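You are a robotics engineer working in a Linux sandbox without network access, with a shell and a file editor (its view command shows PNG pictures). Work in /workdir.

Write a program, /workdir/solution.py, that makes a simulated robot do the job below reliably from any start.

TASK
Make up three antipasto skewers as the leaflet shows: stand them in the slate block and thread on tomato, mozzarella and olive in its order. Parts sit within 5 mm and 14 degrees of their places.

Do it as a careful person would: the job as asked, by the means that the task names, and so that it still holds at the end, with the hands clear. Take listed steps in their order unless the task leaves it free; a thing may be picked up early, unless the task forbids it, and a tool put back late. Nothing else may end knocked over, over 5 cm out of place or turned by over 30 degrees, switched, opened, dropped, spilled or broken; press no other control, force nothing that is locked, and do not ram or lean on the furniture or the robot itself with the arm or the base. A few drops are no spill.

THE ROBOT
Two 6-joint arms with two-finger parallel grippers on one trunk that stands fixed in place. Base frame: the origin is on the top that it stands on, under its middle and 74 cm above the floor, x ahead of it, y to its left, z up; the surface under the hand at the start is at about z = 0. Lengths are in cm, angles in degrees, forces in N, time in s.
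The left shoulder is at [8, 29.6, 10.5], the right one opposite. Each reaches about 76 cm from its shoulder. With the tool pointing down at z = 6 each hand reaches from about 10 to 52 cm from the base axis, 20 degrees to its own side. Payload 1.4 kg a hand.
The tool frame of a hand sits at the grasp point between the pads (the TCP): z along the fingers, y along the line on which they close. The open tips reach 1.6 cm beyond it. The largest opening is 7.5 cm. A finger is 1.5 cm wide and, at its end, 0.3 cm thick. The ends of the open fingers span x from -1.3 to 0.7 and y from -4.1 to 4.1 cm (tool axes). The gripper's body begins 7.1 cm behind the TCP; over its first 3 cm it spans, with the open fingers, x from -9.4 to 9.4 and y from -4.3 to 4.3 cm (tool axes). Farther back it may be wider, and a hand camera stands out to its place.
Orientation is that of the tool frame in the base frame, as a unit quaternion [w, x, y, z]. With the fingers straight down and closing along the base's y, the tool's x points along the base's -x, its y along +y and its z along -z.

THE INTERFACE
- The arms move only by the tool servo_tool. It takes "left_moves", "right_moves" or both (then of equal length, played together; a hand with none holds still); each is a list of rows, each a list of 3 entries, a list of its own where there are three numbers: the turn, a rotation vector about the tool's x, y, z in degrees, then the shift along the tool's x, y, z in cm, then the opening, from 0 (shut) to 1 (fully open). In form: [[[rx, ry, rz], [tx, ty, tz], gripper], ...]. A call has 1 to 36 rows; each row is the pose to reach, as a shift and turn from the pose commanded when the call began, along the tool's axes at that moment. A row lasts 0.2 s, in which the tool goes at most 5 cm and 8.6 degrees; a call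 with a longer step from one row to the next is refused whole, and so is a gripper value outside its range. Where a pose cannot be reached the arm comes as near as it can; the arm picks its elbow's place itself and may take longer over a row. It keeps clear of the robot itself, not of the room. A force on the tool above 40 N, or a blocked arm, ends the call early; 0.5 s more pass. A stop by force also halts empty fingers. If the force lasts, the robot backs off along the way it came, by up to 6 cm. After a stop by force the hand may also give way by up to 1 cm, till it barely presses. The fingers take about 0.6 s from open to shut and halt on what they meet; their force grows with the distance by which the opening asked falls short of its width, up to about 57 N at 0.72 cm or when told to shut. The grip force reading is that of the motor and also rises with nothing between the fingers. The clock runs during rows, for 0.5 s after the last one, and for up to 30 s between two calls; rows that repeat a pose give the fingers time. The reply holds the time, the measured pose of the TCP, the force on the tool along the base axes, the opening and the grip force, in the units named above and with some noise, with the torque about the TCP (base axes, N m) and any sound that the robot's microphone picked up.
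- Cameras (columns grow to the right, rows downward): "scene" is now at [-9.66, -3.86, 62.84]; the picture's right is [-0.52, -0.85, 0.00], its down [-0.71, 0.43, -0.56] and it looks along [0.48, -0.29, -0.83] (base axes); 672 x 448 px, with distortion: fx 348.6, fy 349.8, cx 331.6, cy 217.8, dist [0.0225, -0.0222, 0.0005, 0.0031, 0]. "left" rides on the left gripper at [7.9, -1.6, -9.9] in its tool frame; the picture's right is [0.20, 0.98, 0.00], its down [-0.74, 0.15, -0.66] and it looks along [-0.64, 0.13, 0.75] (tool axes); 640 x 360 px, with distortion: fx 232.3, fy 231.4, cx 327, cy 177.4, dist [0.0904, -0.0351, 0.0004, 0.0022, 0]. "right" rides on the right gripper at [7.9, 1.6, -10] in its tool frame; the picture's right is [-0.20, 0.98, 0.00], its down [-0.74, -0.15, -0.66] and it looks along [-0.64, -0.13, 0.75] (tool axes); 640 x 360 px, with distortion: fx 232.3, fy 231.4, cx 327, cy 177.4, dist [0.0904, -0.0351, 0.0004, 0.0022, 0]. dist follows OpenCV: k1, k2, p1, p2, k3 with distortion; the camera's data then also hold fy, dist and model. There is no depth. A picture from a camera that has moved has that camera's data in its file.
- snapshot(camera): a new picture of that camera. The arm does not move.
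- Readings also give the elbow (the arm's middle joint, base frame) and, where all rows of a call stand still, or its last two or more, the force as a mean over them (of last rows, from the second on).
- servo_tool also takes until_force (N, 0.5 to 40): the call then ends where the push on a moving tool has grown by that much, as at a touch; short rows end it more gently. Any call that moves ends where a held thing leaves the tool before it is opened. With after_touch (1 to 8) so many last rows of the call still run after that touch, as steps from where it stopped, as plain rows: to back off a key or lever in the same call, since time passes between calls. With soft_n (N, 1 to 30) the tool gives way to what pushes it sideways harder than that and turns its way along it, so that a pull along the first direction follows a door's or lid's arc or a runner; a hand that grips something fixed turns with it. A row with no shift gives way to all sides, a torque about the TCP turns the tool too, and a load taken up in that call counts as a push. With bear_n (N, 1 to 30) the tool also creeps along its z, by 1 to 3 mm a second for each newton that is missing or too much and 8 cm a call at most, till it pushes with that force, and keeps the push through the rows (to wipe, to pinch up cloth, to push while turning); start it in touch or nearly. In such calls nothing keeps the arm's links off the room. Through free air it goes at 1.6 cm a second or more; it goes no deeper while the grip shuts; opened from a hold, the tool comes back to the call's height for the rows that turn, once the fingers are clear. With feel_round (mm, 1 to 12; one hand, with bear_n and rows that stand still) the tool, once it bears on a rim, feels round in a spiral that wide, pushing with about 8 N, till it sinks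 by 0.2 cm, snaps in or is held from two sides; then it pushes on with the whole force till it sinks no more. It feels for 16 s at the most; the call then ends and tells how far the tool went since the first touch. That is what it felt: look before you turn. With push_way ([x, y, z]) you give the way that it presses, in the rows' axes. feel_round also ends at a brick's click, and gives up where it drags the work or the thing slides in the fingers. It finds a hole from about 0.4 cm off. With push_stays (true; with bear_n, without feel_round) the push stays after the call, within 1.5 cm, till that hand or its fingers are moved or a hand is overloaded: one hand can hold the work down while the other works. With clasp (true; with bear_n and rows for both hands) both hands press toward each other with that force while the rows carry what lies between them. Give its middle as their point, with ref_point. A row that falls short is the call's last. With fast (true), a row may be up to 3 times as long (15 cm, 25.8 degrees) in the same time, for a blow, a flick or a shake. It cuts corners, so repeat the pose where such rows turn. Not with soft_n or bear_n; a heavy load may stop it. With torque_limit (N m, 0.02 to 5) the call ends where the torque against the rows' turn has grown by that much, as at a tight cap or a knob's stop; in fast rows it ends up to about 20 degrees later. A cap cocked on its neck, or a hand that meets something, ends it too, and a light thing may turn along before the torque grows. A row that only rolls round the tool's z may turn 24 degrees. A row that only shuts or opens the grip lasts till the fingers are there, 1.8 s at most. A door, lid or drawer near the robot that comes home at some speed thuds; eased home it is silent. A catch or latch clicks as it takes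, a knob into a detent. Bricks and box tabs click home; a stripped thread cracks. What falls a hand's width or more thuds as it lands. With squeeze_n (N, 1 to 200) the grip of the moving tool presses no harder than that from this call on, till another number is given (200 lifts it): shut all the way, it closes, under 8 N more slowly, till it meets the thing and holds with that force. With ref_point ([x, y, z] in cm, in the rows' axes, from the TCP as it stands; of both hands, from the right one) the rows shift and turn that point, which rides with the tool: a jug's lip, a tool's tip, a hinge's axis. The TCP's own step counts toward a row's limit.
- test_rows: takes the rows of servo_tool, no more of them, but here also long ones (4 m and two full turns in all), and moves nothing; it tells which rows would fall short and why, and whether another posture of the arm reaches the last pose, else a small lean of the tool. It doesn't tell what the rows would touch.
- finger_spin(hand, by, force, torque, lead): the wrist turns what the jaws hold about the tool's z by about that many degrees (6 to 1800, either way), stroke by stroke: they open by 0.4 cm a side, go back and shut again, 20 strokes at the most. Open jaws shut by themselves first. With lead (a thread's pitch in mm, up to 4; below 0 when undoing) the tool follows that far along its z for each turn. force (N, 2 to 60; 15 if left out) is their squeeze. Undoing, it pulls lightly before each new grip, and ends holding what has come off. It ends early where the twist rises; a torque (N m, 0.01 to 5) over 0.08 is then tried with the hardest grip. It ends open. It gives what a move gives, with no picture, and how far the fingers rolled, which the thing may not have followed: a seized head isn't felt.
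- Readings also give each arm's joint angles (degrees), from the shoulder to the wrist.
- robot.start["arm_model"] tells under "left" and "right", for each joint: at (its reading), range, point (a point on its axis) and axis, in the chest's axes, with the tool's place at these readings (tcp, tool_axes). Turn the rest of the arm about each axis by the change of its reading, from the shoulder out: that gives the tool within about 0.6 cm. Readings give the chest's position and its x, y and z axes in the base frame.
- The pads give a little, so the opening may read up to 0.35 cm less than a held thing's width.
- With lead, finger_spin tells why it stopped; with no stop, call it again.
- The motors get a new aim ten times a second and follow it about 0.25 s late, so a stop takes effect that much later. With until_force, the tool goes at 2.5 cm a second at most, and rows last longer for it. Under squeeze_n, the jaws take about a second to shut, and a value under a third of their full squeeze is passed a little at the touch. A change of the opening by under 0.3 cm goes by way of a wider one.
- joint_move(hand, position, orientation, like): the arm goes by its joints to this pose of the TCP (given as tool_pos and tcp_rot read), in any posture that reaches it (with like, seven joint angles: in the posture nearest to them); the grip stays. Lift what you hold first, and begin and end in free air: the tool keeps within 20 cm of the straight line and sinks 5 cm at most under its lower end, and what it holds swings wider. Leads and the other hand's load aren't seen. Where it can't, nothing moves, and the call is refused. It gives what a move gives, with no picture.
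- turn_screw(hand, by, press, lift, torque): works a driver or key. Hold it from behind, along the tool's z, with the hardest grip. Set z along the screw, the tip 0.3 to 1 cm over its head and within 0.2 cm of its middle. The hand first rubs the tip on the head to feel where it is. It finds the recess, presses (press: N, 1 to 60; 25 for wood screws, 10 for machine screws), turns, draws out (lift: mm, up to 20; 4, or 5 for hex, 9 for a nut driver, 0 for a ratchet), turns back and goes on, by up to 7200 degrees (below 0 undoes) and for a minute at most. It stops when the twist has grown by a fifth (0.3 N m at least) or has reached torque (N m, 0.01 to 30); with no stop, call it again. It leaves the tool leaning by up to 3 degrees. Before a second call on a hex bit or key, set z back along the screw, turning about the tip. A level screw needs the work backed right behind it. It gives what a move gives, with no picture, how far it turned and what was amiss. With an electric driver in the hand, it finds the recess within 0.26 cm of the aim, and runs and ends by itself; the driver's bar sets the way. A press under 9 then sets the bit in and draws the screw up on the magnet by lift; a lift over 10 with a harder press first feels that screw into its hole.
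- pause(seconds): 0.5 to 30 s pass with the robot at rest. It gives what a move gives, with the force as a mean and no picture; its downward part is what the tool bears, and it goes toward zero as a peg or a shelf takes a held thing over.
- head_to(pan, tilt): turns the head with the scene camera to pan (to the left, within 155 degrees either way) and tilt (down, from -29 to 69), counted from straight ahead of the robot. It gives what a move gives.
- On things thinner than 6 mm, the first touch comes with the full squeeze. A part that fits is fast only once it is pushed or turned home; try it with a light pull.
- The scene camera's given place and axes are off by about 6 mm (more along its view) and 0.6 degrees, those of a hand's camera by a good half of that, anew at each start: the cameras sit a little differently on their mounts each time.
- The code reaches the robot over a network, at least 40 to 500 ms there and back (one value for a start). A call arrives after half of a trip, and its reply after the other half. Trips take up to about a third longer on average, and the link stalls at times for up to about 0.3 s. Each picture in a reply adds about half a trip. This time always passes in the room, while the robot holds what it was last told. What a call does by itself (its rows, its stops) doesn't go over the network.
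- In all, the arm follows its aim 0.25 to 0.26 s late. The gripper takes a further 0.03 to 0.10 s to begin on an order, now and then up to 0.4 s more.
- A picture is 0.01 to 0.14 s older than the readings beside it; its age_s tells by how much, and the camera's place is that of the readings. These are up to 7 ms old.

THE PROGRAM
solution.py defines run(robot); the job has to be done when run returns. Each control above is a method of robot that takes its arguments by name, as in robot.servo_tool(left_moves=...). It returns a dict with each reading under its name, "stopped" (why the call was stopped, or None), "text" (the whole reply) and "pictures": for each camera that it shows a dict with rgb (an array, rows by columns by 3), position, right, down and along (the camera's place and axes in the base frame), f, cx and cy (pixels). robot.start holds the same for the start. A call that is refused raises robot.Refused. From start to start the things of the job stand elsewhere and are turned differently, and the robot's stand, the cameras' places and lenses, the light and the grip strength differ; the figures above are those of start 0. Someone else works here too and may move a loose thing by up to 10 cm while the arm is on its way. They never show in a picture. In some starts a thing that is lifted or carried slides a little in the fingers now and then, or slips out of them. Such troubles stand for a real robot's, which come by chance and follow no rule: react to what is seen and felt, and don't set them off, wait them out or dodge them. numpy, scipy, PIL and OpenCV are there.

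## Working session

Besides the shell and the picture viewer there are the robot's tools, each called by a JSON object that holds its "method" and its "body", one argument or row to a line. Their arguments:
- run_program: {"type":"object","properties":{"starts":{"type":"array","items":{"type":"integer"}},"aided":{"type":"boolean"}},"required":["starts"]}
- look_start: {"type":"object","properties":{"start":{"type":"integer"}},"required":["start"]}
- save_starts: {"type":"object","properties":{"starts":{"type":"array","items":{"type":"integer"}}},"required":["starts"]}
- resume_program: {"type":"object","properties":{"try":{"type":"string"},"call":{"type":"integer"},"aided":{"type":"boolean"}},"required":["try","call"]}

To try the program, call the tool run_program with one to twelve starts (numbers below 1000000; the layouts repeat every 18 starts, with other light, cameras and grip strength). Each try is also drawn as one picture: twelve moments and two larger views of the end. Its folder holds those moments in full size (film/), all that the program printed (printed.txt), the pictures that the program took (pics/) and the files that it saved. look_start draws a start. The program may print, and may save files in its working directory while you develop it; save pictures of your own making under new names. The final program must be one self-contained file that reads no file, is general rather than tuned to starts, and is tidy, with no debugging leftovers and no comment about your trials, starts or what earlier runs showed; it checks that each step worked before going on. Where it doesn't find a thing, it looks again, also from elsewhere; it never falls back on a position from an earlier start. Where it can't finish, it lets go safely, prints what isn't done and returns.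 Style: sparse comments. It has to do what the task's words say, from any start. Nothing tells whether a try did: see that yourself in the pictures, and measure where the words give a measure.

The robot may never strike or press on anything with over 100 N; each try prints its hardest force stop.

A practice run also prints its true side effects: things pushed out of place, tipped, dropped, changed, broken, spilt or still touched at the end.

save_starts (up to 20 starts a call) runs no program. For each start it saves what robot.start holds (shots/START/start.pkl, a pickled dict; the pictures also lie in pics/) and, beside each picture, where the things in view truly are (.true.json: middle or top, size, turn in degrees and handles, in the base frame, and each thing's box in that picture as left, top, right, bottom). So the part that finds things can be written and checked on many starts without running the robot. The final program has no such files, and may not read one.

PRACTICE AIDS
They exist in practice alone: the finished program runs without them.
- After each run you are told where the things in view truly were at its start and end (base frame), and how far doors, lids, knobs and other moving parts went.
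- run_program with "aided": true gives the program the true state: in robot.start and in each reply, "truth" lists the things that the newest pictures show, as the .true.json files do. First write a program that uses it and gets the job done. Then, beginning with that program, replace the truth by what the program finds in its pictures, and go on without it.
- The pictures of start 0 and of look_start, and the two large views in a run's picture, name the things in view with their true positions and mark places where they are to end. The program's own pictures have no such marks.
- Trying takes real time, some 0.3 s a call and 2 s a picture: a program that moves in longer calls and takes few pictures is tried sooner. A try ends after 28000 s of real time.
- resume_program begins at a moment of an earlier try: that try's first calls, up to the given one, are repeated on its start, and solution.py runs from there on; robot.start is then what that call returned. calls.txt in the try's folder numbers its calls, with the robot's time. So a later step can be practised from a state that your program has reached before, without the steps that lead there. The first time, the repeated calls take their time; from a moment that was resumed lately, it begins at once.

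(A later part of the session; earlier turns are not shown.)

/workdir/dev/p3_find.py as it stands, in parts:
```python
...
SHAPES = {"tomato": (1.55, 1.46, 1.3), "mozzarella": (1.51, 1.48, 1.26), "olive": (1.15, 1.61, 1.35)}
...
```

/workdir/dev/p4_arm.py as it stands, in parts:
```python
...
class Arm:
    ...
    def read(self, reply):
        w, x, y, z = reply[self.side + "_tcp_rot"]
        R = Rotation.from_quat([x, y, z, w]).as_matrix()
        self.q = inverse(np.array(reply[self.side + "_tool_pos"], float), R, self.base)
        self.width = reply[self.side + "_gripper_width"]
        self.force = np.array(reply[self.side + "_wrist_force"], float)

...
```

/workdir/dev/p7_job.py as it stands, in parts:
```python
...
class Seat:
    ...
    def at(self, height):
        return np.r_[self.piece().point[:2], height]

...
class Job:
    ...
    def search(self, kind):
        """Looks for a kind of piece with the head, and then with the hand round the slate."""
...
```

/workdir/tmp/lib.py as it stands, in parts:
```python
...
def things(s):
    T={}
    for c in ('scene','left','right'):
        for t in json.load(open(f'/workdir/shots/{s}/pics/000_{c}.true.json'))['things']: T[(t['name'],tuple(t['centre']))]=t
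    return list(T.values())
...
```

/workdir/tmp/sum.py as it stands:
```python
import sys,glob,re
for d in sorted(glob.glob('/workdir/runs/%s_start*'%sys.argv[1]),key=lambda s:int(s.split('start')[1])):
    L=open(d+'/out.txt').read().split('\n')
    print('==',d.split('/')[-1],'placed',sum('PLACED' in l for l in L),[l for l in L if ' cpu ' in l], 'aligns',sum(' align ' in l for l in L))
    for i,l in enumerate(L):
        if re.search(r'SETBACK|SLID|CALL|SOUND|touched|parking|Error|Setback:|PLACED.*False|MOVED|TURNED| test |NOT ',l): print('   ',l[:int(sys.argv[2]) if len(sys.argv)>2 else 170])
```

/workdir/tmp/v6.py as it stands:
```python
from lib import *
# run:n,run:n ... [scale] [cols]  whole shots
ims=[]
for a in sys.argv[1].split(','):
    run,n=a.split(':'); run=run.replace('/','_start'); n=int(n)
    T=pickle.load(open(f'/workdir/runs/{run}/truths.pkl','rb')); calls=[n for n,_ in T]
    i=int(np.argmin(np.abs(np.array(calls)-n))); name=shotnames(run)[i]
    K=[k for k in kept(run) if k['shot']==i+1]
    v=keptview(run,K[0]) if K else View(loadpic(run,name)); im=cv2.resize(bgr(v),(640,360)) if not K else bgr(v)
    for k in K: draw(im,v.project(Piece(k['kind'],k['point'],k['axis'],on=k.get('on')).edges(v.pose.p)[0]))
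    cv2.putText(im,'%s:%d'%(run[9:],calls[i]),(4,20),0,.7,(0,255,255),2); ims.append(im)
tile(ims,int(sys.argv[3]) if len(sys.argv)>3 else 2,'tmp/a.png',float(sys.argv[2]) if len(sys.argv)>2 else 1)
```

{"method": "run_program", "body": {
  "starts": [126,128,129,130,132,136,138,139,140,143],
  "aided": true
}}

```text
start 126: the program ran to its end; ended at 642 s after 337 calls; force stops 0; side effects: none; picture: runs/032_start126/film.png
truly, at the start (base frame, cm): buffet skewer middle [48.8, -39.6, 7.3], turned -45.0 degrees; cherry tomato middle [10.0, -1.1, 1.3], turned -43.0 degrees; mozzarella ball middle [40.8, -20.7, 1.3], turned 137.0 degrees; pitted olive middle [32.0, -12.2, 1.4], turned 120.0 degrees; buffet skewer middle [52.7, -43.5, 7.3], turned -45.0 degrees; pitted olive middle [19.8, -23.2, 1.4], turned 9.0 degrees; mozzarella ball middle [4.8, -14.0, 1.3], turned -89.0 degrees; cherry tomato middle [25.7, -35.1, 1.3], turned 53.0 degrees; buffet skewer middle [56.6, -47.4, 7.3], turned -45.0 degrees; cherry tomato middle [25.4, 5.4, 1.3], turned 105.0 degrees; mozzarella ball middle [33.2, -2.8, 1.3], turned -59.0 degrees; pitted olive middle [9.6, -16.0, 1.4], turned -54.0 degrees; slate block middle [36.4, -27.2, 1.4], turned -45.0 degrees; mozzarella tub middle [38.0, 30.9, 3.8], turned -54.0 degrees; green olives jar middle [27.9, 42.1, 8.0], turned -38.0 degrees; leaflet middle [59.9, -15.3, 13.3], turned -49.0 degrees
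truly, at the end (base frame, cm): buffet skewer middle [36.4, -27.2, 7.7], turned -36.0 degrees; cherry tomato middle [36.3, -27.2, 11.1], turned 150.0 degrees; mozzarella ball middle [36.4, -27.2, 8.6], turned 158.0 degrees; pitted olive middle [31.3, -21.8, 11.1], turned 3.0 degrees; buffet skewer middle [41.7, -32.5, 7.7], turned -33.0 degrees; pitted olive middle [36.5, -27.1, 6.0], turned -62.0 degrees; mozzarella ball middle [31.1, -21.9, 8.5], turned -138.0 degrees; cherry tomato middle [31.1, -22.0, 5.9], turned 91.0 degrees; buffet skewer middle [31.2, -21.9, 7.7], turned -8.0 degrees; cherry tomato middle [41.7, -32.5, 5.9], turned 39.0 degrees; mozzarella ball middle [41.7, -32.5, 8.5], turned -110.0 degrees; pitted olive middle [41.8, -32.4, 11.1], turned -94.0 degrees; green olives jar middle [27.9, 42.1, 8.0], turned -38.0 degrees; mozzarella tub middle [38.0, 30.9, 3.8], turned -54.0 degrees; slate block middle [36.4, -27.2, 1.4], turned -45.0 degrees; beech board middle [21.2, -8.5, 0.6], turned -45.0 degrees
All three skewers are made up.

start 128: the program ran to its end; ended at 768 s after 461 calls; force stops 0; side effects: none; picture: runs/032_start128/film.png
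truly, at the start (base frame, cm): cherry tomato middle [42.3, -13.9, 1.3], turned 142.0 degrees; mozzarella ball middle [13.2, 3.5, 1.3], turned 167.0 degrees; pitted olive middle [19.1, -11.9, 2.6], turned 40.0 degrees; pitted olive middle [35.9, -10.7, 1.1], turned 156.0 degrees; mozzarella ball middle [10.2, -16.7, 1.3], turned -103.0 degrees; cherry tomato middle [32.2, -1.6, 1.3], turned -136.0 degrees; buffet skewer middle [56.6, -47.4, 7.3], turned -45.0 degrees; cherry tomato middle [29.1, 3.3, 1.3], turned -138.0 degrees; mozzarella ball middle [18.4, -23.1, 1.3], turned -180.0 degrees; pitted olive middle [4.7, -12.4, 1.4], turned -178.0 degrees; mozzarella tub middle [38.0, 30.9, 3.8], turned -54.0 degrees; slate block middle [36.4, -27.2, 1.4], turned -45.0 degrees; green olives jar middle [27.9, 42.1, 8.0], turned -38.0 degrees; beech board middle [21.2, -8.5, 0.6], turned -45.0 degrees; leaflet middle [65.1, -7.5, 13.3], turned -56.0 degrees
truly, at the end (base frame, cm): buffet skewer middle [41.7, -32.5, 7.7], turned -37.0 degrees; cherry tomato middle [41.7, -32.5, 5.9], turned 111.0 degrees; mozzarella ball middle [41.8, -32.4, 8.5], turned 85.0 degrees; pitted olive middle [36.4, -27.3, 6.0], turned 6.0 degrees; buffet skewer middle [36.4, -27.2, 7.7], turned -24.0 degrees; pitted olive middle [21.0, 0.1, 2.3], turned -139.0 degrees; mozzarella ball middle [34.3, -25.4, 4.0], turned -171.0 degrees; cherry tomato middle [31.1, -21.9, 5.9], turned -170.0 degrees; buffet skewer middle [31.1, -21.9, 7.7], turned -8.0 degrees; cherry tomato middle [29.1, 3.3, 1.3], turned -138.0 degrees; mozzarella ball middle [36.3, -27.2, 8.6], turned -151.0 degrees; pitted olive middle [4.7, -12.4, 1.4], turned -178.0 degrees; green olives jar middle [27.9, 42.1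, 8.0], turned -38.0 degrees; mozzarella tub middle [38.0, 30.9, 3.8], turned -54.0 degrees; slate block middle [36.4, -27.2, 1.4], turned -45.0 degrees
Not done: there is no room to grasp the mozzarella
  still missing: mozzarella at hole 3
  still missing: olive at hole 1
  still missing: tomato at hole 2
  still missing: olive at hole 3

start 129: the program ran to its end; ended at 572 s after 362 calls; force stops 0; side effects: none; picture: runs/032_start129/film.png
truly, at the start (base frame, cm): cherry tomato middle [14.6, -19.2, 1.3], turned -92.0 degrees; mozzarella ball middle [46.7, -21.8, 1.3], turned 133.0 degrees; pitted olive middle [17.2, -11.4, 2.6], turned 82.0 degrees; buffet skewer middle [52.7, -43.5, 7.3], turned -45.0 degrees; pitted olive middle [20.7, -15.2, 2.6], turned 149.0 degrees; mozzarella ball middle [41.1, -18.5, 1.3], turned -92.0 degrees; cherry tomato middle [10.3, 0.0, 1.3], turned 34.0 degrees; buffet skewer middle [56.6, -47.4, 7.3], turned -45.0 degrees; cherry tomato middle [28.5, -3.1, 2.5], turned -32.0 degrees; mozzarella ball middle [25.7, -27.4, 1.3], turned -147.0 degrees; pitted olive middle [36.1, -12.8, 1.4], turned -71.0 degrees; slate block middle [36.4, -27.2, 1.4], turned -45.0 degrees; mozzarella tub middle [38.0, 30.9, 3.8], turned -54.0 degrees; green olives jar middle [27.9, 42.1, 8.0], turned -38.0 degrees; leaflet middle [52.3, -1.2, 13.3], turned -39.0 degrees; beech board middle [21.5, -7.9, 0.6], turned -49.0 degrees
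truly, at the end (base frame, cm): buffet skewer middle [41.7, -32.5, 7.7], turned -38.0 degrees; cherry tomato middle [41.7, -32.4, 5.9], turned -108.0 degrees; mozzarella ball middle [36.5, -27.1, 8.6], turned 147.0 degrees; pitted olive middle [41.8, -32.5, 11.1], turned 27.0 degrees; buffet skewer middle [36.4, -27.2, 7.7], turned -24.0 degrees; pitted olive middle [31.0, -22.0, 11.1], turned 130.0 degrees; mozzarella ball middle [41.7, -32.4, 8.5], turned -102.0 degrees; cherry tomato middle [36.3, -27.2, 11.1], turned -143.0 degrees; buffet skewer middle [31.1, -21.9, 7.7], turned -7.0 degrees; cherry tomato middle [31.1, -21.9, 5.9], turned -64.0 degrees; mozzarella ball middle [31.2, -21.9, 8.5], turned -177.0 degrees; pitted olive middle [36.5, -27.2, 6.0], turned -97.0 degrees; green olives jar middle [27.9, 42.1, 8.0], turned -38.0 degrees; mozzarella tub middle [38.0, 30.9, 3.8], turned -54.0 degrees; slate block middle [36.4, -27.2, 1.4], turned -45.0 degrees
All three skewers are made up.

start 130: the program ran to its end; ended at 605 s after 363 calls; force stops 0; side effects: none; picture: runs/032_start130/film.png
truly, at the start (base frame, cm): cherry tomato middle [34.6, -18.0, 1.3], turned 1.0 degrees; mozzarella ball middle [42.1, -20.9, 1.3], turned -112.0 degrees; pitted olive middle [14.4, -8.0, 1.4], turned -103.0 degrees; mozzarella ball middle [17.3, 4.2, 2.5], turned -6.0 degrees; cherry tomato middle [23.6, 13.7, 1.3], turned -104.0 degrees; buffet skewer middle [26.5, -53.5, 7.3], turned -90.0 degrees; cherry tomato middle [42.7, 10.8, 1.3], turned -47.0 degrees; mozzarella ball middle [11.5, -0.1, 1.3], turned 53.0 degrees; pitted olive middle [19.6, -35.0, 1.4], turned 102.0 degrees; slate block middle [26.5, -25.0, 1.4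], turned -90.0 degrees; leaflet middle [60.5, -21.3, 13.3], turned -78.0 degrees; green olives jar middle [69.5, 30.0, 8.0], turned -83.0 degrees; mozzarella tub middle [68.7, 15.0, 3.8], turned -99.0 degrees; beech board middle [23.2, -0.8, 0.6], turned -78.0 degrees
truly, at the end (base frame, cm): buffet skewer middle [26.5, -32.5, 7.7], turned -65.0 degrees; cherry tomato middle [26.5, -17.5, 5.9], turned 10.0 degrees; mozzarella ball middle [26.5, -24.9, 8.6], turned -104.0 degrees; pitted olive middle [26.4, -32.5, 11.1], turned -119.0 degrees; buffet skewer middle [26.5, -25.0, 7.7], turned -36.0 degrees; pitted olive middle [26.5, -17.5, 11.1], turned 8.0 degrees; mozzarella ball middle [26.4, -32.4, 8.5], turned -84.0 degrees; cherry tomato middle [26.4, -32.4, 5.9], turned -176.0 degrees; buffet skewer middle [26.5, -17.5, 7.7], turned -9.0 degrees; cherry tomato middle [26.5, -24.9, 11.1], turned -83.0 degrees; mozzarella ball middle [26.5, -17.5, 8.5], turned -85.0 degrees; pitted olive middle [26.3, -25.1, 6.0], turned 75.0 degrees; slate block middle [26.5, -25.0, 1.4], turned -90.0 degrees; beech board middle [23.3, -0.9, 0.6], turned -78.0 degrees
All three skewers are made up.

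start 132: the program ran to its end; ended at 581 s after 352 calls; force stops 0; side effects: none; picture: runs/032_start132/film.png
truly, at the start (base frame, cm): buffet skewer middle [24.0, 14.8, 7.3], turned -135.0 degrees; cherry tomato middle [52.1, 41.6, 2.5], turned -104.0 degrees; mozzarella ball middle [65.7, 38.3, 1.3], turned -56.0 degrees; pitted olive middle [45.6, 18.7, 1.4], turned -101.0 degrees; buffet skewer middle [20.2, 11.0, 7.3], turned -135.0 degrees; pitted olive middle [33.3, 9.1, 1.4], turned -138.0 degrees; mozzarella ball middle [40.3, 15.6, 1.3], turned 73.0 degrees; cherry tomato middle [52.2, 29.4, 1.3], turned 115.0 degrees; buffet skewer middle [16.3, 7.1, 7.3], turned -135.0 degrees; cherry tomato middle [36.2, 46.1, 1.3], turned 53.0 degrees; mozzarella ball middle [41.6, 21.7, 1.3], turned 60.0 degrees; pitted olive middle [40.1, 42.9, 1.4], turned 82.0 degrees; balsamic bottle middle [25.4, -42.4, 11.8], turned -132.0 degrees; leaflet middle [60.6, 5.9, 13.3], turned -130.0 degrees; beech board middle [54.4, 47.2, 0.6], turned -126.0 degrees; slate block middle [36.4, 27.2, 1.4], turned -135.0 degrees
truly, at the end (base frame, cm): buffet skewer middle [36.4, 27.3, 7.7], turned -99.0 degrees; cherry tomato middle [31.1, 22.0, 5.9], turned -135.0 degrees; mozzarella ball middle [41.9, 32.6, 8.5], turned -93.0 degrees; pitted olive middle [41.8, 32.6, 11.1], turned -93.0 degrees; buffet skewer middle [31.2, 21.9, 7.7], turned -100.0 degrees; pitted olive middle [36.6, 27.3, 6.0], turned -106.0 degrees; mozzarella ball middle [31.1, 22.0, 8.5], turned 74.0 degrees; cherry tomato middle [36.4, 27.2, 11.1], turned 107.0 degrees; buffet skewer middle [41.8, 32.5, 7.7], turned -64.0 degrees; cherry tomato middle [41.8, 32.6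, 5.9], turned 27.0 degrees; mozzarella ball middle [36.5, 27.2, 8.6], turned 78.0 degrees; pitted olive middle [31.3, 21.9, 11.1], turned 36.0 degrees; balsamic bottle middle [25.4, -42.4, 11.8], turned -132.0 degrees; slate block middle [36.4, 27.2, 1.4], turned -135.0 degrees
All three skewers are made up.

start 136: the program ran to its end; ended at 536 s after 347 calls; force stops 0; side effects: none; picture: runs/032_start136/film.png
truly, at the start (base frame, cm): cherry tomato middle [38.0, -14.3, 1.3], turned -101.0 degrees; mozzarella ball middle [4.6, -12.9, 1.3], turned -35.0 degrees; pitted olive middle [12.8, -20.7, 1.4], turned 179.0 degrees; buffet skewer middle [52.7, -43.5, 7.3], turned -45.0 degrees; pitted olive middle [31.3, -0.9, 1.4], turned -65.0 degrees; mozzarella ball middle [10.7, 0.1, 1.3], turned 22.0 degrees; cherry tomato middle [37.0, -5.2, 1.3], turned 99.0 degrees; cherry tomato middle [20.7, -20.5, 2.5], turned 24.0 degrees; mozzarella ball middle [29.5, -10.1, 2.5], turned 121.0 degrees; pitted olive middle [27.4, -33.3, 1.4], turned 67.0 degrees; mozzarella tub middle [38.0, 30.9, 3.8], turned -54.0 degrees; slate block middle [36.4, -27.2, 1.4], turned -45.0 degrees; green olives jar middle [27.9, 42.1, 8.0], turned -38.0 degrees; beech board middle [21.1, -10.3, 0.6], turned -49.0 degrees; leaflet middle [55.4, 2.2, 13.3], turned -36.0 degrees
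truly, at the end (base frame, cm): buffet skewer middle [41.7, -32.5, 7.7], turned -37.0 degrees; cherry tomato middle [41.7, -32.5, 5.9], turned -131.0 degrees; mozzarella ball middle [36.4, -27.1, 8.6], turned -94.0 degrees; pitted olive middle [31.1, -21.8, 11.1], turned -178.0 degrees; buffet skewer middle [36.4, -27.2, 7.7], turned -24.0 degrees; pitted olive middle [41.8, -32.5, 11.1], turned -110.0 degrees; mozzarella ball middle [31.0, -21.9, 8.5], turned -132.0 degrees; cherry tomato middle [31.1, -21.9, 5.9], turned 80.0 degrees; buffet skewer middle [31.2, -21.9, 7.7], turned -8.0 degrees; cherry tomato middle [36.3, -27.2, 11.1], turned 27.0 degrees; mozzarella ball middle [41.7, -32.5, 8.5], turned 76.0 degrees; pitted olive middle [36.5, -27.2, 6.0], turned 81.0 degrees; green olives jar middle [27.9, 42.1, 8.0], turned -38.0 degrees; mozzarella tub middle [38.0, 30.9, 3.8], turned -54.0 degrees; slate block middle [36.4, -27.2, 1.4], turned -45.0 degrees; beech board middle [21.1, -10.3, 0.6], turned -49.0 degrees
All three skewers are made up.

start 138: the program ran to its end; ended at 682 s after 429 calls; force stops 0; side effects: none; picture: runs/032_start138/film.png
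truly, at the start (base frame, cm): cherry tomato middle [41.1, -7.0, 1.3], turned 27.0 degrees; mozzarella ball middle [26.7, -30.5, 1.3], turned -131.0 degrees; pitted olive middle [34.7, -4.3, 1.4], turned -1.0 degrees; buffet skewer middle [52.7, -43.5, 7.3], turned -45.0 degrees; pitted olive middle [16.4, 2.3, 1.4], turned 177.0 degrees; mozzarella ball middle [10.3, -0.8, 1.3], turned -110.0 degrees; cherry tomato middle [18.8, -26.6, 1.3], turned -130.0 degrees; buffet skewer middle [56.6, -47.4, 7.3], turned -45.0 degrees; cherry tomato middle [9.6, -11.8, 1.4], turned 87.0 degrees; mozzarella ball middle [31.7, 1.4, 1.3], turned -136.0 degrees; pitted olive middle [49.6, -35.2, 1.4], turned -84.0 degrees; slate block middle [36.4, -27.2, 1.4], turned -45.0 degrees; mozzarella tub middle [38.0, 30.9, 3.8], turned -54.0 degrees; green olives jar middle [27.9, 42.1, 8.0], turned -38.0 degrees; beech board middle [21.2, -8.5, 0.6], turned -45.0 degrees; leaflet middle [65.8, -9.1, 13.3], turned -48.0 degrees
truly, at the end (base frame, cm): buffet skewer middle [41.7, -32.5, 7.7], turned -36.0 degrees; cherry tomato middle [41.8, -32.5, 5.9], turned -21.0 degrees; mozzarella ball middle [36.6, -27.1, 8.6], turned -103.0 degrees; pitted olive middle [36.3, -27.3, 6.0], turned -48.0 degrees; buffet skewer middle [36.5, -27.2, 7.7], turned -24.0 degrees; pitted olive middle [41.6, -32.5, 11.1], turned 63.0 degrees; mozzarella ball middle [31.1, -22.0, 8.5], turned -139.0 degrees; cherry tomato middle [36.3, -27.2, 11.1], turned -102.0 degrees; buffet skewer middle [31.2, -21.9, 7.7], turned -8.0 degrees; cherry tomato middle [31.1, -22.0, 5.9], turned 53.0 degrees; mozzarella ball middle [41.8, -32.4, 8.5], turned 161.0 degrees; pitted olive middle [31.2, -21.9,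 11.1], turned -129.0 degrees; green olives jar middle [27.9, 42.1, 8.0], turned -38.0 degrees; mozzarella tub middle [38.0, 30.9, 3.8], turned -54.0 degrees; slate block middle [36.4, -27.2, 1.4], turned -45.0 degrees; beech board middle [21.2, -8.5, 0.6], turned -45.0 degrees
All three skewers are made up.

start 139: the program ran to its end; ended at 659 s after 352 calls; force stops 0; side effects: none; picture: runs/032_start139/film.png
truly, at the start (base frame, cm): cherry tomato middle [24.3, -25.9, 1.3], turned -159.0 degrees; mozzarella ball middle [14.3, 2.1, 1.3], turned 160.0 degrees; pitted olive middle [38.5, -16.1, 1.4], turned -56.0 degrees; buffet skewer middle [52.7, -43.5, 7.3], turned -45.0 degrees; pitted olive middle [37.7, -42.2, 1.4], turned 86.0 degrees; mozzarella ball middle [7.2, -2.0, 1.3], turned -65.0 degrees; cherry tomato middle [34.8, -12.0, 1.3], turned 12.0 degrees; buffet skewer middle [56.6, -47.4, 7.3], turned -45.0 degrees; cherry tomato middle [32.5, 0.8, 1.3], turned 116.0 degrees; mozzarella ball middle [32.7, -33.2, 1.3], turned -130.0 degrees; pitted olive middle [8.3, -10.9, 1.4], turned 147.0 degrees; slate block middle [36.4, -27.2, 1.4], turned -45.0 degrees; mozzarella tub middle [38.0, 30.9, 3.8], turned -54.0 degrees; green olives jar middle [27.9, 42.1, 8.0], turned -38.0 degrees; leaflet middle [56.5, 1.8, 13.3], turned -62.0 degrees; beech board middle [21.2, -8.5, 0.6], turned -45.0 degrees
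truly, at the end (base frame, cm): buffet skewer middle [36.4, -27.2, 7.7], turned -27.0 degrees; cherry tomato middle [36.3, -27.1, 11.1], turned 154.0 degrees; mozzarella ball middle [41.8, -32.5, 8.5], turned 80.0 degrees; pitted olive middle [41.7, -32.5, 11.1], turned -81.0 degrees; buffet skewer middle [41.7, -32.5, 7.7], turned -34.0 degrees; pitted olive middle [36.5, -27.1, 6.0], turned 116.0 degrees; mozzarella ball middle [31.2, -21.8, 8.5], turned 149.0 degrees; cherry tomato middle [31.1, -21.8, 5.9], turned 46.0 degrees; buffet skewer middle [31.1, -21.9, 7.7], turned -7.0 degrees; cherry tomato middle [41.6, -32.5, 5.9], turned 63.0 degrees; mozzarella ball middle [36.5, -27.1, 8.6], turned -158.0 degrees; pitted olive middle [31.2, -21.9, 11.1], turned 113.0 degrees; green olives jar middle [27.9, 42.1, 8.0], turned -38.0 degrees; mozzarella tub middle [38.0, 30.9, 3.8], turned -54.0 degrees; slate block middle [36.4, -27.2, 1.4], turned -45.0 degrees; beech board middle [21.2, -8.5, 0.6], turned -45.0 degrees
All three skewers are made up.

start 140: the program ran to its end; ended at 560 s after 351 calls; force stops 0; side effects: none; picture: runs/032_start140/film.png
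truly, at the start (base frame, cm): cherry tomato middle [43.1, -15.3, 1.3], turned 167.0 degrees; mozzarella ball middle [24.8, -17.5, 2.5], turned -101.0 degrees; pitted olive middle [11.6, -14.1, 1.4], turned 73.0 degrees; buffet skewer middle [52.7, -43.5, 7.3], turned -45.0 degrees; pitted olive middle [13.9, -22.6, 1.4], turned 52.0 degrees; mozzarella ball middle [35.6, -37.5, 1.3], turned 34.0 degrees; cherry tomato middle [34.3, -5.9, 1.3], turned 135.0 degrees; buffet skewer middle [56.6, -47.4, 7.3], turned -45.0 degrees; cherry tomato middle [18.2, -3.9, 2.5], turned -74.0 degrees; mozzarella ball middle [25.1, -8.8, 2.5], turned 82.0 degrees; pitted olive middle [46.3, -25.1, 1.4], turned 47.0 degrees; slate block middle [36.4, -27.2, 1.4], turned -45.0 degrees; mozzarella tub middle [38.0, 30.9, 3.8], turned -54.0 degrees; green olives jar middle [27.9, 42.1, 8.0], turned -38.0 degrees; leaflet middle [55.2, -0.4, 13.3], turned -33.0 degrees; beech board middle [21.2, -8.5, 0.6], turned -45.0 degrees
truly, at the end (base frame, cm): buffet skewer middle [36.4, -27.2, 7.7], turned -28.0 degrees; cherry tomato middle [36.4, -27.2, 11.1], turned 152.0 degrees; mozzarella ball middle [36.5, -27.2, 8.6], turned -128.0 degrees; pitted olive middle [41.8, -32.5, 11.1], turned 27.0 degrees; buffet skewer middle [41.7, -32.5, 7.7], turned -33.0 degrees; pitted olive middle [31.1, -21.8, 11.1], turned 57.0 degrees; mozzarella ball middle [31.0, -21.9, 8.5], turned 85.0 degrees; cherry tomato middle [31.1, -21.8, 5.9], turned 102.0 degrees; buffet skewer middle [31.2, -21.9, 7.7], turned -9.0 degrees; cherry tomato middle [41.6, -32.4, 5.9], turned -154.0 degrees; mozzarella ball middle [41.8, -32.5, 8.5], turned 20.0 degrees; pitted olive middle [36.5, -27.1, 6.0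], turned 66.0 degrees; green olives jar middle [27.9, 42.1, 8.0], turned -38.0 degrees; mozzarella tub middle [38.0, 30.9, 3.8], turned -54.0 degrees; slate block middle [36.4, -27.2, 1.4], turned -45.0 degrees; beech board middle [21.2, -8.5, 0.6], turned -45.0 degrees
All three skewers are made up.

start 143: the program ran to its end; ended at 803 s after 489 calls; force stops 0; side effects: none; picture: runs/032_start143/film.png
truly, at the start (base frame, cm): buffet skewer middle [24.0, 14.8, 7.3], turned -135.0 degrees; cherry tomato middle [51.6, 45.3, 2.5], turned 145.0 degrees; mozzarella ball middle [66.1, 49.0, 1.3], turned -179.0 degrees; pitted olive middle [70.0, 43.0, 1.4], turned 32.0 degrees; buffet skewer middle [20.2, 11.0, 7.3], turned -135.0 degrees; pitted olive middle [36.1, 16.8, 1.4], turned 124.0 degrees; mozzarella ball middle [29.4, 34.9, 1.3], turned 166.0 degrees; cherry tomato middle [38.7, 48.5, 1.3], turned 114.0 degrees; buffet skewer middle [16.3, 7.1, 7.3], turned -135.0 degrees; cherry tomato middle [45.7, 18.0, 1.3], turned -120.0 degrees; mozzarella ball middle [38.3, 44.6, 1.4], turned -51.0 degrees; pitted olive middle [48.0, 41.4, 2.6], turned 142.0 degrees; leaflet middle [50.6, -2.2, 13.3], turned -147.0 degrees; balsamic bottle middle [25.4, -42.4, 11.8], turned -132.0 degrees; slate block middle [36.4, 27.2, 1.4], turned -135.0 degrees; beech board middle [55.2, 42.4, 0.6], turned -135.0 degrees
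truly, at the end (base frame, cm): buffet skewer middle [31.2, 21.9, 7.7], turned -112.0 degrees; cherry tomato middle [31.2, 22.0, 5.9], turned 108.0 degrees; mozzarella ball middle [41.7, 32.6, 8.5], turned -175.0 degrees; pitted olive middle [41.8, 32.7, 11.1], turned -7.0 degrees; buffet skewer middle [36.4, 27.3, 7.7], turned -86.0 degrees; pitted olive middle [31.3, 22.0, 11.1], turned 131.0 degrees; mozzarella ball middle [31.1, 22.1, 8.5], turned 138.0 degrees; cherry tomato middle [36.5, 27.3, 11.1], turned 81.0 degrees; buffet skewer middle [41.7, 32.6, 7.7], turned -63.0 degrees; cherry tomato middle [41.7, 32.6, 5.9], turned -107.0 degrees; mozzarella ball middle [36.5, 27.3, 8.6], turned -63.0 degrees; pitted olive middle [36.3, 27.3, 6.0], turned 120.0 degrees; balsamic bottle middle [25.4, -42.4, 11.8], turned -132.0 degrees; slate block middle [36.4, 27.2, 1.4], turned -135.0 degrees; leaflet middle [50.6, -2.2, 13.3], turned -147.0 degrees
All three skewers are made up.
```

```bash
cd /workdir; mkdir -p bak/dev032 && cp dev/p*.py bak/dev032/; python3 tmp/sum.py 032 150
```

```text
== 032_start126 placed 12 ['337 cpu 98.033356861 pictures 104'] aligns 21
    262     test right hand would fall short: row 22, 23 (row 22: the arm would meet the robot's body; short by 1.4 cm and 1.0 degrees; no clear posture r
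== 032_start128 placed 8 ['461 cpu 187.831739293 pictures 135'] aligns 19
    86    CALL off [-0.13 -0.01  2.53] [-0.27 -1.18 -4.65  5.45  0.58 -0.38] [  5.57  -7.5  113.89  48.41  -0.07  -3.15] []
    87 touched 2.7 2.6743338964604693 [-0.01  0.    0.02]
    170 parking 1.95 [21.02  0.1   3.08] [-0.77  0.64  0.01] [-0.22  0.98 -0.01]
    184 SETBACK the olive is no longer where it was
    332 SETBACK the mozzarella did not stay in its place
    346 SETBACK there is no room to grasp the mozzarella
    360 SETBACK there is no room to grasp the mozzarella
    374 SETBACK there is no room to grasp the mozzarella
    388 SETBACK there is no room to grasp the mozzarella
    402 SETBACK there is no room to grasp the mozzarella
    416 SETBACK there is no room to grasp the mozzarella
    430 SETBACK there is no room to grasp the mozzarella
    444 SETBACK there is no room to grasp the mozzarella
    458 SETBACK there is no room to grasp the mozzarella
    458 NOT DONE there is no room to grasp the mozzarella
== 032_start129 placed 12 ['362 cpu 92.5853108 pictures 107'] aligns 22
    61    CALL off [-0.31  0.03  2.57] [-0.21 -0.99 -4.71  5.75  0.56 -0.32] [-3.22  8.61 95.94 55.93 -0.82 -1.5 ] []
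    62 touched 2.7 2.6971088100931873 [-0.  0.  0.]
== 032_start130 placed 12 ['363 cpu 102.93765822900001 pictures 110'] aligns 15
    198 SETBACK the mozzarella is no longer where it was
    325 parking 4.43 [ 34.71 -18.27   2.03] [-0.03 -0.04  1.  ] [ 0.41 -0.05 -0.91]
== 032_start132 placed 12 ['352 cpu 94.531314013 pictures 106'] aligns 17
    258 SETBACK the olive is no longer where it was
== 032_start136 placed 12 ['347 cpu 96.939129528 pictures 109'] aligns 20
    133 SETBACK the olive is no longer where it was
== 032_start138 placed 12 ['429 cpu 106.32595445599999 pictures 122'] aligns 31
    209 SETBACK the mozzarella is no longer where it was
    284     test right hand would fall short: row 13 (row 13: the arm would meet the robot's body; short by 1.3 cm and 2.0 degrees; no clear posture reach
    285     test right hand would fall short: row 10 (row 10: the arm would meet the robot's body; short by 1.9 cm and 3.0 degrees; no clear posture reach
    320 touched 15.66 15.05244114860326 [-0.32 -0.04  0.37]
    335    CALL off [-0.35 -0.09  5.29] [  0.11  -0.5  -11.54  12.63  -0.14   0.09] [17.91 -0.36 99.42 73.5   2.19  3.89] []
== 032_start139 placed 12 ['352 cpu 87.642676404 pictures 103'] aligns 18
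    57    CALL off [-0.05 -0.    2.24] [-0.12 -0.8  -4.11  4.51  0.33 -0.37] [-3.99  7.87 97.44 53.73  0.66 -0.84] []
    58 touched 2.7 2.5775045927171307 [-0.06  0.01  0.08]
== 032_start140 placed 12 ['351 cpu 95.56959553 pictures 105'] aligns 15
    222    CALL off [ 0.16 -0.04  5.37] [ -0.14  -0.65 -11.47  11.41   0.07  -0.03] [  6.46  -4.21 103.62  56.43  -3.1    5.8 ] []
    310 parking 4.84 [29.46 -8.41  3.3 ] [0.02 0.03 1.  ] [ 0.06  0.01 -1.  ]
== 032_start143 placed 12 ['489 cpu 133.92143179500002 pictures 144'] aligns 20
    235 parking 3.94 [29.44 35.31  2.08] [ 0.04 -0.08  1.  ] [ 0.71 -0.01 -0.71]
    284    CALL off [-0.89 -0.39 -2.5 ] [-0.37  1.2   2.09  0.09  1.01 -0.48] [16.23 47.99 59.62 36.72  3.04 -2.76] []
    285 SETBACK something is in the way of the mozzarella
    303 SETBACK the mozzarella is no longer where it was
    335    CALL off [-0.73 -0.03 -2.11] [ 0.11  1.31  1.24  0.28  0.31 -0.25] [17.13 47.08 60.68 35.96  0.97 -0.85] []
    343 parking 4.64 [29.28 34.9   1.68] [0.02 0.01 1.  ] [-0.66 -0.01 -0.75]
    449 parking 4.31 [37.76 44.44  1.76] [ 0.08 -0.09  0.99] [-0.73 -0.12 -0.67]
```

```bash
cd /workdir && f(){ awk -v a=$2 -v b=$3 '$1>=a && $1<=b' runs/032_start$1/out.txt | grep -v " sight \|audit\|anchor" | cut -c1-210; echo; }; f 128 300 333; f 138 310 339; f 140 212 226
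```

```text
300 there mozzarella 24 0.96 True [-0.01  0.03 -0.02] (array([ 36.3, -27.2,   8.6]), 0)
300 PLACED mozzarella [0.0, 0, 8.46]
303 examine mozzarella True [ 10.39 -17.04   1.14] [-0.03 -0.01  1.  ] 1.35 [0. 0. 1.] (array([ 10.2, -16.7,   1.3]), 0)
304   grasp mozzarella [ 10.39 -17.04   1.14] lean 15.0 pitch 15.0 yaw -40.0 1.95
306       searched slate 77 63 [0.01 0.   0.02]
306       searched holder 104 95 [-0. -0. -0.]
306 track mozzarella 25 25 True [ 0.03  0.01 -0.04] [ 10.53 -17.07   1.14] 0.0 (array([ 10.2, -16.7,   1.3]), 0)
308       searched slate 61 50 [ 0.   -0.    0.01]
308 track mozzarella 25 25 True [ 0.04  0.02 -0.04] [ 10.59 -16.98   1.12] 0.0 (array([ 10.2, -16.7,   1.3]), 0)
312       searched slate 93 76 [ 1.13 -1.13  0.11]
312   regard mozzarella 0.86 31 moved [ 0.01 -0.13 -0.09] depth -0.07 at [-0.2  -0.11  0.75] 2.87
317       searched slate 48 32 [-0.    0.01 -0.  ]
317   regard mozzarella 0.75 27 moved [ 0.    0.   -0.01] depth -0.03 at [-0.19 -0.11  0.74] 2.87
317 align [ 0.05  0.04 -0.13] ('TRUE off', array([ 0.81, -1.17,  1.9 ]), 'err', array([-0.76,  1.21, -0.07]), 0)
319       searched slate 103 91 [-0.03  0.05 -0.07]
319       searched holder 83 78 [0.   0.   0.01]
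319   regard mozzarella 0.81 29 moved [ 0.01 -0.   -0.  ] depth -0.02 at [-0.18 -0.11  0.74] 2.87
319 onto False -2.6413200182617356 [2.  0.1 1.3] (array([ 32.1, -22.9,  13.3]), 0)
320 lowered False 8.922860658397303 [0.6 1.  1.2]
323 there mozzarella 2 0.07 False [-0.16 -0.31 -0.17] (array([ 34.3, -25.4,   4. ]), 180)
326       searched slate 115 103 [-0.51  0.62  0.04]
326 there mozzarella 0 0.0 False [0. 0. 0.] (array([ 34.3, -25.4,   4. ]), 180)
329 there mozzarella 0 0.0 False [0. 0. 0.] (array([ 34.3, -25.4,   4. ]), 180)
332 there mozzarella 5 0.22 False [ 0.14  0.26 -0.01] (array([ 34.3, -25.4,   4. ]), 180)
332 SETBACK the mozzarella did not stay in its place

311       searched holder 91 73 [-0. -0. -0.]
311   regard mozzarella 0.89 32 moved [ 0.   -0.   -0.01] depth -0.03 at [-0.08  0.06  0.48] 2.78
311 align [ 0.18 -0.02 -0.21] ('TRUE off', array([-0.31, -0.06,  2.2 ]), 'err', array([ 0.49,  0.02, -0.45]), 0)
316   regard mozzarella 0.89 32 moved [ 0.    0.   -0.01] depth -0.03 at [-0.07  0.06  0.48] 2.78
316 align [-0.13 -0.03  0.22] ('TRUE off', array([-0.62, -0.12,  2.5 ]), 'err', array([ 0.49,  0.11, -0.32]), 1)
318   regard mozzarella 0.89 32 moved [ 0. -0. -0.] depth -0.03 at [-0.07  0.06  0.47] 2.78
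318 align [0.05 0.03 0.03] ('TRUE off', array([-0.41, -0.04,  2.4 ]), 'err', array([ 0.46,  0.07, -0.41]), 1)
320   regard mozzarella 0.89 32 moved [-0.01 -0.01 -0.01] depth -0.03 at [-0.08  0.05  0.46] 2.73
320 onto True -0.6075588513967407 [-1.8 -0.9 -1.2] (array([ 30.6, -22. ,  15.4]), 21)
320 touched 15.66 15.05244114860326 [-0.32 -0.04  0.37]
323   regard mozzarella 0.89 32 moved [-0.01  0.    0.  ] depth 0.11 at [0.19 0.11 0.07] 2.73
328       searched holder 90 75 [-0.  0.  0.]
328   regard mozzarella 0.89 32 moved [-0.   -0.    0.01] depth 0.1 at [0.19 0.11 0.08] 2.73
328 align [-0.04  0.1   0.09] ('TRUE off', array([-0.3 ,  0.04,  2.1 ]), 'err', array([ 0.27,  0.06, -0.05]), 22)
331   regard mozzarella 0.89 32 moved [-0.  0.  0.] depth 0.1 at [0.19 0.11 0.08] 2.73
331 align [-0.02  0.04 -0.1 ] ('TRUE off', array([-0.21, -0.07,  1.9 ]), 'err', array([ 0.2 ,  0.11, -0.04]), 21)
333   regard mozzarella 0.92 33 moved [-0. -0.  0.] depth 0.1 at [0.19 0.11 0.09] 2.73
333 onto True -1.417144748676165 [-1.4 -0.7 -2. ] (array([ 30.7, -22. ,  14.3]), 20)
335    CALL off [-0.35 -0.09  5.29] [  0.11  -0.5  -11.54  12.63  -0.14   0.09] [17.91 -0.36 99.42 73.5   2.19  3.89] []
335 lowered True 13.968039447465522 [-1.5 -0.3 -0.7]
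339 there mozzarella 31 0.97 True [ 0.22 -0.06  0.04] (array([ 31.1, -22. ,   8.5]), 0)
339 PLACED mozzarella [7.5, 0, 8.36]

214   regard mozzarella 0.97 35 moved [ 0.01 -0.06 -0.19] depth -0.15 at [-0.18 -0.05  0.56] 2.87
218   regard mozzarella 0.83 30 moved [ 0.01  0.01 -0.  ] depth -0.02 at [-0.17 -0.04  0.56] 2.87
218 align [-0.04  0.03 -0.02] ('TRUE off', array([-0.1 , -0.01,  2.  ]), 'err', array([ 0.05,  0.04, -0.06]), 18)
220   regard mozzarella 0.81 29 moved [ 0.    0.   -0.01] depth -0.02 at [-0.17 -0.04  0.55] 2.87
220 onto True -1.5689812434151271 [-0.7 -0.2 -0.7] (array([ 36.9, -27.2,  14.1]), 17)
222    CALL off [ 0.16 -0.04  5.37] [ -0.14  -0.65 -11.47  11.41   0.07  -0.03] [  6.46  -4.21 103.62  56.43  -3.1    5.8 ] []
222 lowered True 14.098552046469171 [-1.5  0.5 -0.8]
226 there mozzarella 25 1.0 True [ 0.09 -0.03  0.05] (array([ 36.5, -27.2,   8.6]), 0)
226 PLACED mozzarella [0.0, 0, 8.46]
```

```bash
cd /workdir && export PYTHONPATH=$PYTHONPATH:tmp; python3 tmp/v6.py 032/128:312,032/128:317,032/138:318,032/140:218 1.2 2; f(){ awk -v a=$2 -v b=$3 '$1>=a && $1<=b' runs/032_start$1/out.txt | grep -v " sight \|audit\|anchor\|searched" | cut -c1-210; echo; }; f 138 280 310; f 140 198 214
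```

```text
280 there mozzarella 25 1.0 True [0.23 0.04 0.13] (array([ 36.6, -27.1,   8.6]), 0)
280 PLACED mozzarella [0.0, 0, 8.46]
283 examine mozzarella True [10.08 -0.43  1.15] [-0.05 -0.09  1.  ] 1.05 [ 0. -0.  1.] (array([10.3, -0.8,  1.3]), 0)
284     test right hand would fall short: row 13 (row 13: the arm would meet the robot's body; short by 1.3 cm and 2.0 degrees; no clear posture reaches the last pose from here; it does with the tool turned by 
285     test right hand would fall short: row 10 (row 10: the arm would meet the robot's body; short by 1.9 cm and 3.0 degrees; no clear posture reaches the last pose from here; it does with the tool turned by 
286   grasp mozzarella [10.08 -0.43  1.15] lean 5.0 pitch 5.0 yaw -40.0 1.56
288 track mozzarella 29 29 True [ 0.02  0.01 -0.05] [10.2  -0.39  1.13] 0.0 (array([10.3, -0.8,  1.3]), 0)
290 track mozzarella 27 27 True [ 0.04  0.02 -0.06] [10.26 -0.37  1.1 ] 0.0 (array([10.3, -0.8,  1.3]), 0)
296   regard mozzarella 0.89 32 moved [ 0.13  0.16 -0.06] depth -0.14 at [-0.09  0.05  0.52] 2.78
303   regard mozzarella 0.89 32 moved [ 0.01  0.01 -0.01] depth -0.03 at [-0.08  0.06  0.5 ] 2.78
303 align [ 0.07 -0.06 -0.11] ('TRUE off', array([-0.21, -0.07,  2.1 ]), 'err', array([ 0.27,  0.01, -0.25]), 0)
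306   regard mozzarella 0.89 32 moved [ 0.    0.   -0.01] depth -0.03 at [-0.08  0.06  0.49] 2.78
306 align [ 0.15 -0.02 -0.1 ] ('TRUE off', array([-0.31, -0.06,  2.2 ]), 'err', array([ 0.45,  0.03, -0.34]), 0)

198   regard mozzarella 0.89 32 moved [-0. -0. -0.] depth 0.0 at [-0.11 -0.06  0.57] 2.75
198 onto False -2.3253078470370507 [ 2.  -0.6  1.4] (array([ 41.7, -32.5,  13.3]), 1)
199 lowered False 8.905477544222624 [0.3 0.5 2.2]
202 there mozzarella 24 0.96 True [ 0.1  -0.01  0.07] (array([ 41.8, -32.5,   8.5]), 0)
202 PLACED mozzarella [-7.5, 0, 8.36]
205 examine mozzarella True [ 24.73 -17.45   2.37] [-0.05 -0.03  1.  ] 1.4 [0. 0. 1.] (array([ 24.8, -17.5,   2.5]), 0)
206   grasp mozzarella [ 24.73 -17.45   2.37] lean 20.0 pitch 20.0 yaw 0.0 2.13
208 track mozzarella 25 25 True [ 0.1   0.03 -0.02] [ 24.83 -17.42   2.35] 0.0 (array([ 24.8, -17.5,   2.5]), 0)
210 track mozzarella 23 23 True [ 0.04  0.03 -0.12] [ 24.87 -17.39   2.34] 0.0 (array([ 24.8, -17.5,   2.5]), 0)
214   regard mozzarella 0.97 35 moved [ 0.01 -0.06 -0.19] depth -0.15 at [-0.18 -0.05  0.56] 2.87
```

View /workdir/tmp/a.png

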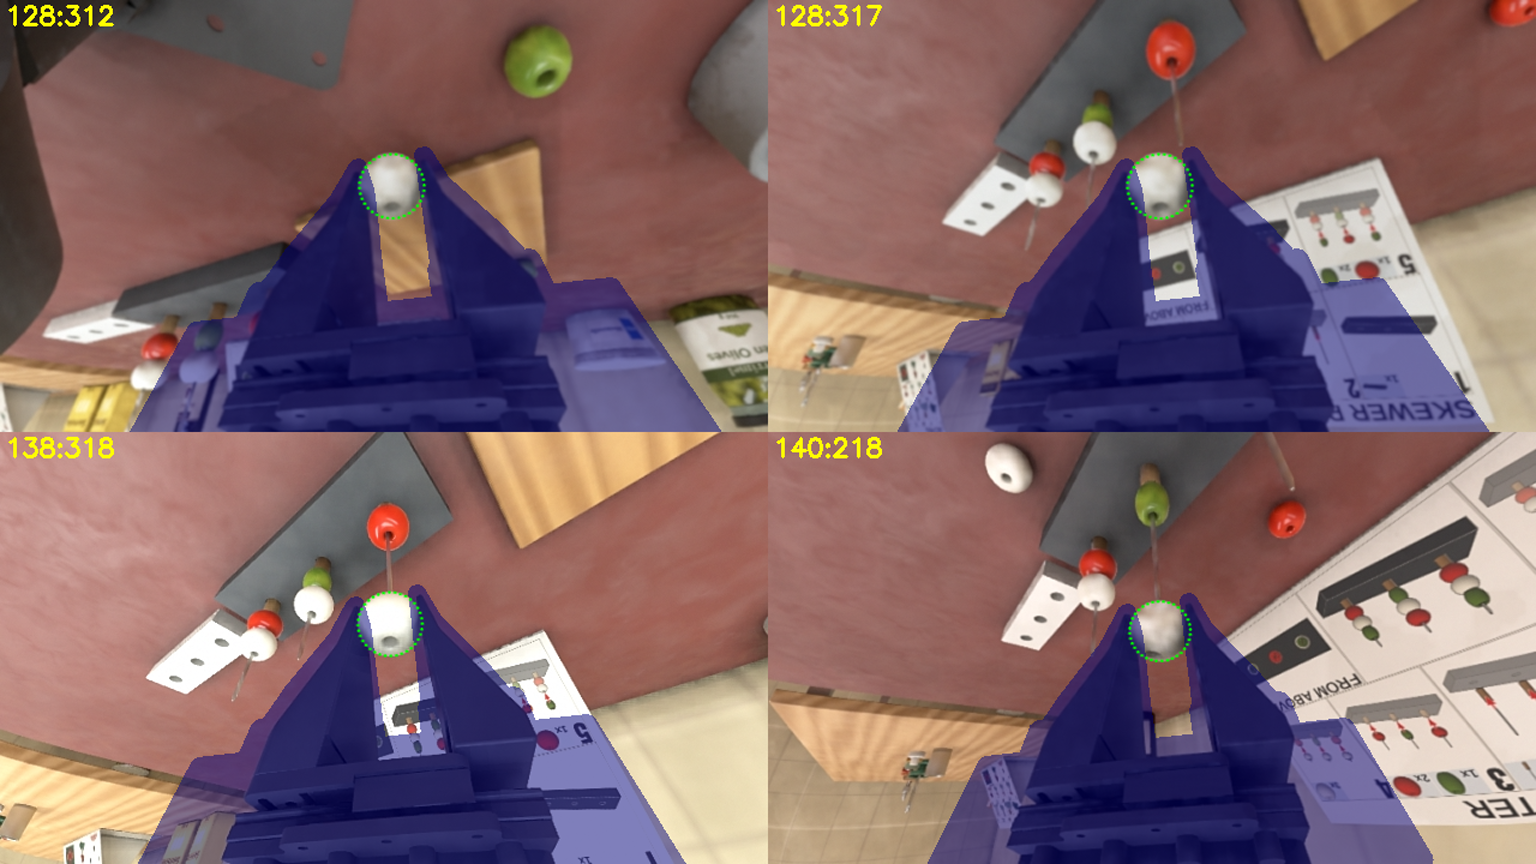

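```bash
cd /workdir && awk '$1>=276 && $1<=331' runs/032_start138/out.txt | grep " sight \|searched" | sed 's/  */ /g' | tr '\n' '|'; echo; cat > tmp/s7.py <<'EOF'
import glob,re,collections,numpy as np,sys
S=[];E={}
for d in glob.glob('/workdir/runs/%s_*'%sys.argv[1]):
    L=open(d+'/out.txt').read().split('\n'); kind=None; last=None
    for i,l in enumerate(L):
        m=re.search(r'regard (\w+)',l)
        if m: kind=m[1]
        if ' align ' in l:
            n=l.split()[0]; s=[x.split() for x in L[max(i-8,0):i] if x.startswith(n+' ') and ' sight slate' in x]
            S.append((int(s[0][4])/int(s[0][3]) if s else 0,int(s[0][3]) if s else 0,d[-12:],n))
        m=re.search(r"'err', array\(\[(.*?)\]",l)
        if m: last=np.array([float(x) for x in m[1].split(',')])
        if ' onto ' in l and last is not None: E.setdefault(kind,[]).append(last); last=None
        if ' down ' in l: E.setdefault('down',[]).append([l.split()[2]=='True'])
print([(round(a,2),*b) for a,*b in sorted(S)[:10]], len(S))
for k,v in E.items(): print(k,len(v),np.mean(v,0).round(2),np.std(v,0).round(2),np.sort(np.abs(v),0)[-3:].T.tolist())
EOF
python3 tmp/s7.py 032; python3 tmp/s7.py 024
```

```text
276 sight slate 76 74 0.7|276 sight holder 99 95 1.1|280 sight slate 79 78 2.2|280 sight holder 103 101 0.5|288 sight slate 43 43 2.4|290 sight slate 23 23 1.7|296 sight slate 27 27 0.9|303 sight slate 31 31 1.2|303 searched holder 91 72 [-0. 0. 0.]|303 sight holder 91 72 1.1|306 sight slate 33 33 0.6|306 searched holder 90 71 [-0. -0. 0.]|306 sight holder 90 71 1.0|311 sight slate 30 30 0.7|311 searched holder 91 73 [-0. -0. -0.]|311 sight holder 91 73 1.0|316 sight slate 32 32 0.8|316 sight holder 91 89 1.1|318 sight slate 32 32 0.3|318 sight holder 91 85 0.6|320 sight slate 28 27 0.4|320 sight holder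 91 88 0.6|323 sight slate 33 33 0.4|323 sight holder 91 82 0.9|328 sight slate 31 31 0.2|328 searched holder 90 75 [-0. 0. 0.]|328 sight holder 90 75 0.5|331 sight slate 31 31 0.5|331 sight holder 91 81 1.0|
[(0.67, 48, '032_start128', '317'), (0.92, 26, '032_start143', '373'), (0.93, 29, '032_start138', '384'), (0.94, 33, '032_start130', '282'), (0.94, 71, '032_start138', '417'), (0.95, 20, '032_start129', '300'), (0.95, 21, '032_start140', '267'), (0.95, 110, '032_start128', '121'), (0.96, 90, '032_start139', '95'), (0.96, 49, '032_start130', '227')] 198
down 33 [0.21] [0.41] [[True, True, True]]
tomato 29 [ 0.19  0.03 -0.08] [0.08 0.05 0.06] [[0.3, 0.35, 0.42], [0.1, 0.12, 0.12], [0.15, 0.15, 0.24]]
olive 28 [0.06 0.05 0.01] [0.1  0.05 0.08] [[0.23, 0.23, 0.25], [0.12, 0.12, 0.18], [0.13, 0.17, 0.19]]
mozzarella 31 [ 0.08  0.09 -0.05] [0.18 0.21 0.08] [[0.25, 0.46, 0.76], [0.13, 0.13, 1.21], [0.13, 0.16, 0.41]]
[(0.9, 92, '024_start123', '84'), (0.92, 93, '024_start123', '79'), (0.93, 27, '024_start119', '194'), (0.93, 28, '024_start119', '191'), (0.93, 84, '024_start117', '262'), (0.93, 45, '024_start124', '308'), (0.93, 45, '024_start124', '310'), (0.93, 46, '024_start124', '303'), (0.93, 46, '024_start124', '312'), (0.94, 93, '024_start121', '78')] 225
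down 32 [0.12] [0.33] [[True, True, True]]
tomato 30 [ 0.11  0.03 -0.06] [0.12 0.07 0.1 ] [[0.25, 0.36, 0.42], [0.12, 0.13, 0.14], [0.23, 0.23, 0.3]]
olive 30 [-0.14  0.06  0.12] [0.11 0.08 0.06] [[0.26, 0.3, 0.3], [0.16, 0.16, 0.22], [0.18, 0.19, 0.23]]
mozzarella 31 [ 0.1   0.05 -0.05] [0.23 0.06 0.18] [[0.23, 0.24, 1.3], [0.11, 0.11, 0.13], [0.09, 0.11, 1.04]]
```

```bash
cd /workdir && export PYTHONPATH=$PYTHONPATH:tmp; cat > tmp/s8.py <<'EOF'
from lib import *
import re
# per placed piece: rise at last track, fresh regard move, final error
rows={}
for d in sorted(glob.glob('/workdir/runs/%s_*'%sys.argv[1])):
    rise=None;errs=[]
    for l in open(d+'/out.txt'):
        m=re.match(r'\d+ track (\w+) .*?\] \[(.*?)\] \S+ \(array\(\[(.*?)\]\), (\d+)',l)
        if m and m[1]!='skewer':
            p=np.array(m[2].split(),float); t=np.array(m[3].split(','),float); kind=m[1]
            rise=p[2]-SHAPES[kind][2]-(1.2 if t[2]>2 else 0) if int(m[4])<10 else None; dep=[]; errs=[]
        m=re.search(r'regard (\w+) .* depth (\S+) at \[(.*?)\] (\S+)',l)
        if m and rise is not None: dep.append(float(m[2])); at=np.array(m[3].split(),float); w=float(m[4])
        m=re.search(r"'err', array\(\[(.*?)\]",l)
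        if m: errs.append(np.array(m[1].split(','),float))
        if ' onto ' in l and rise is not None and errs:
            e=np.mean(errs,0); rows.setdefault(kind,[]).append(np.r_[rise,dep[0],dep[-1],at[0],at[2],w,e[0],e[2]]); rise=None
print('rise dep0 depN atx atz width ex ez')
for k,v in rows.items():
    v=np.array(v); v=v[np.abs(v[:,6])<.6]; print(k,len(v),v.mean(0),v.std(0)); print('   corr with ex',np.corrcoef(v.T)[6])
T={t['name']:t['size'] for t in things(133)}; print(T)
EOF
python3 tmp/s8.py 032
```

```text
rise dep0 depN atx atz width ex ez
tomato 27 [-0.11 -0.04 -0.   -0.09  0.72  2.92  0.18 -0.08] [0.11 0.11 0.02 0.1  0.15 0.06 0.09 0.06]
   corr with ex [-0.37 -0.01 -0.4  -0.19 -0.26 -0.22  1.   -0.74]
olive 28 [-0.06 -0.15  0.   -0.01  0.65  2.14  0.06  0.  ] [0.08 0.1  0.03 0.1  0.14 0.05 0.1  0.08]
   corr with ex [-0.6   0.32 -0.09  0.05  0.26 -0.05  1.   -0.69]
mozzarella 26 [-0.12 -0.17 -0.01 -0.04  0.62  2.83  0.12 -0.06] [0.05 0.05 0.01 0.07 0.09 0.06 0.1  0.07]
   corr with ex [-0.28  0.39 -0.47 -0.22 -0.21 -0.49  1.   -0.79]
{'buffet skewer': [1.4, 1.4, 13.4], 'cherry tomato': [3.1, 3.1, 2.6], 'mozzarella ball': [3.0, 3.0, 2.5], 'pitted olive': [2.3, 2.3, 2.7], 'leaflet': [42.0, 19.3, 26.5], 'mozzarella tub': [12.0, 12.0, 7.6], 'beech board': [18.0, 18.0, 1.2], 'slate block': [23.0, 8.0, 2.7]}
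```

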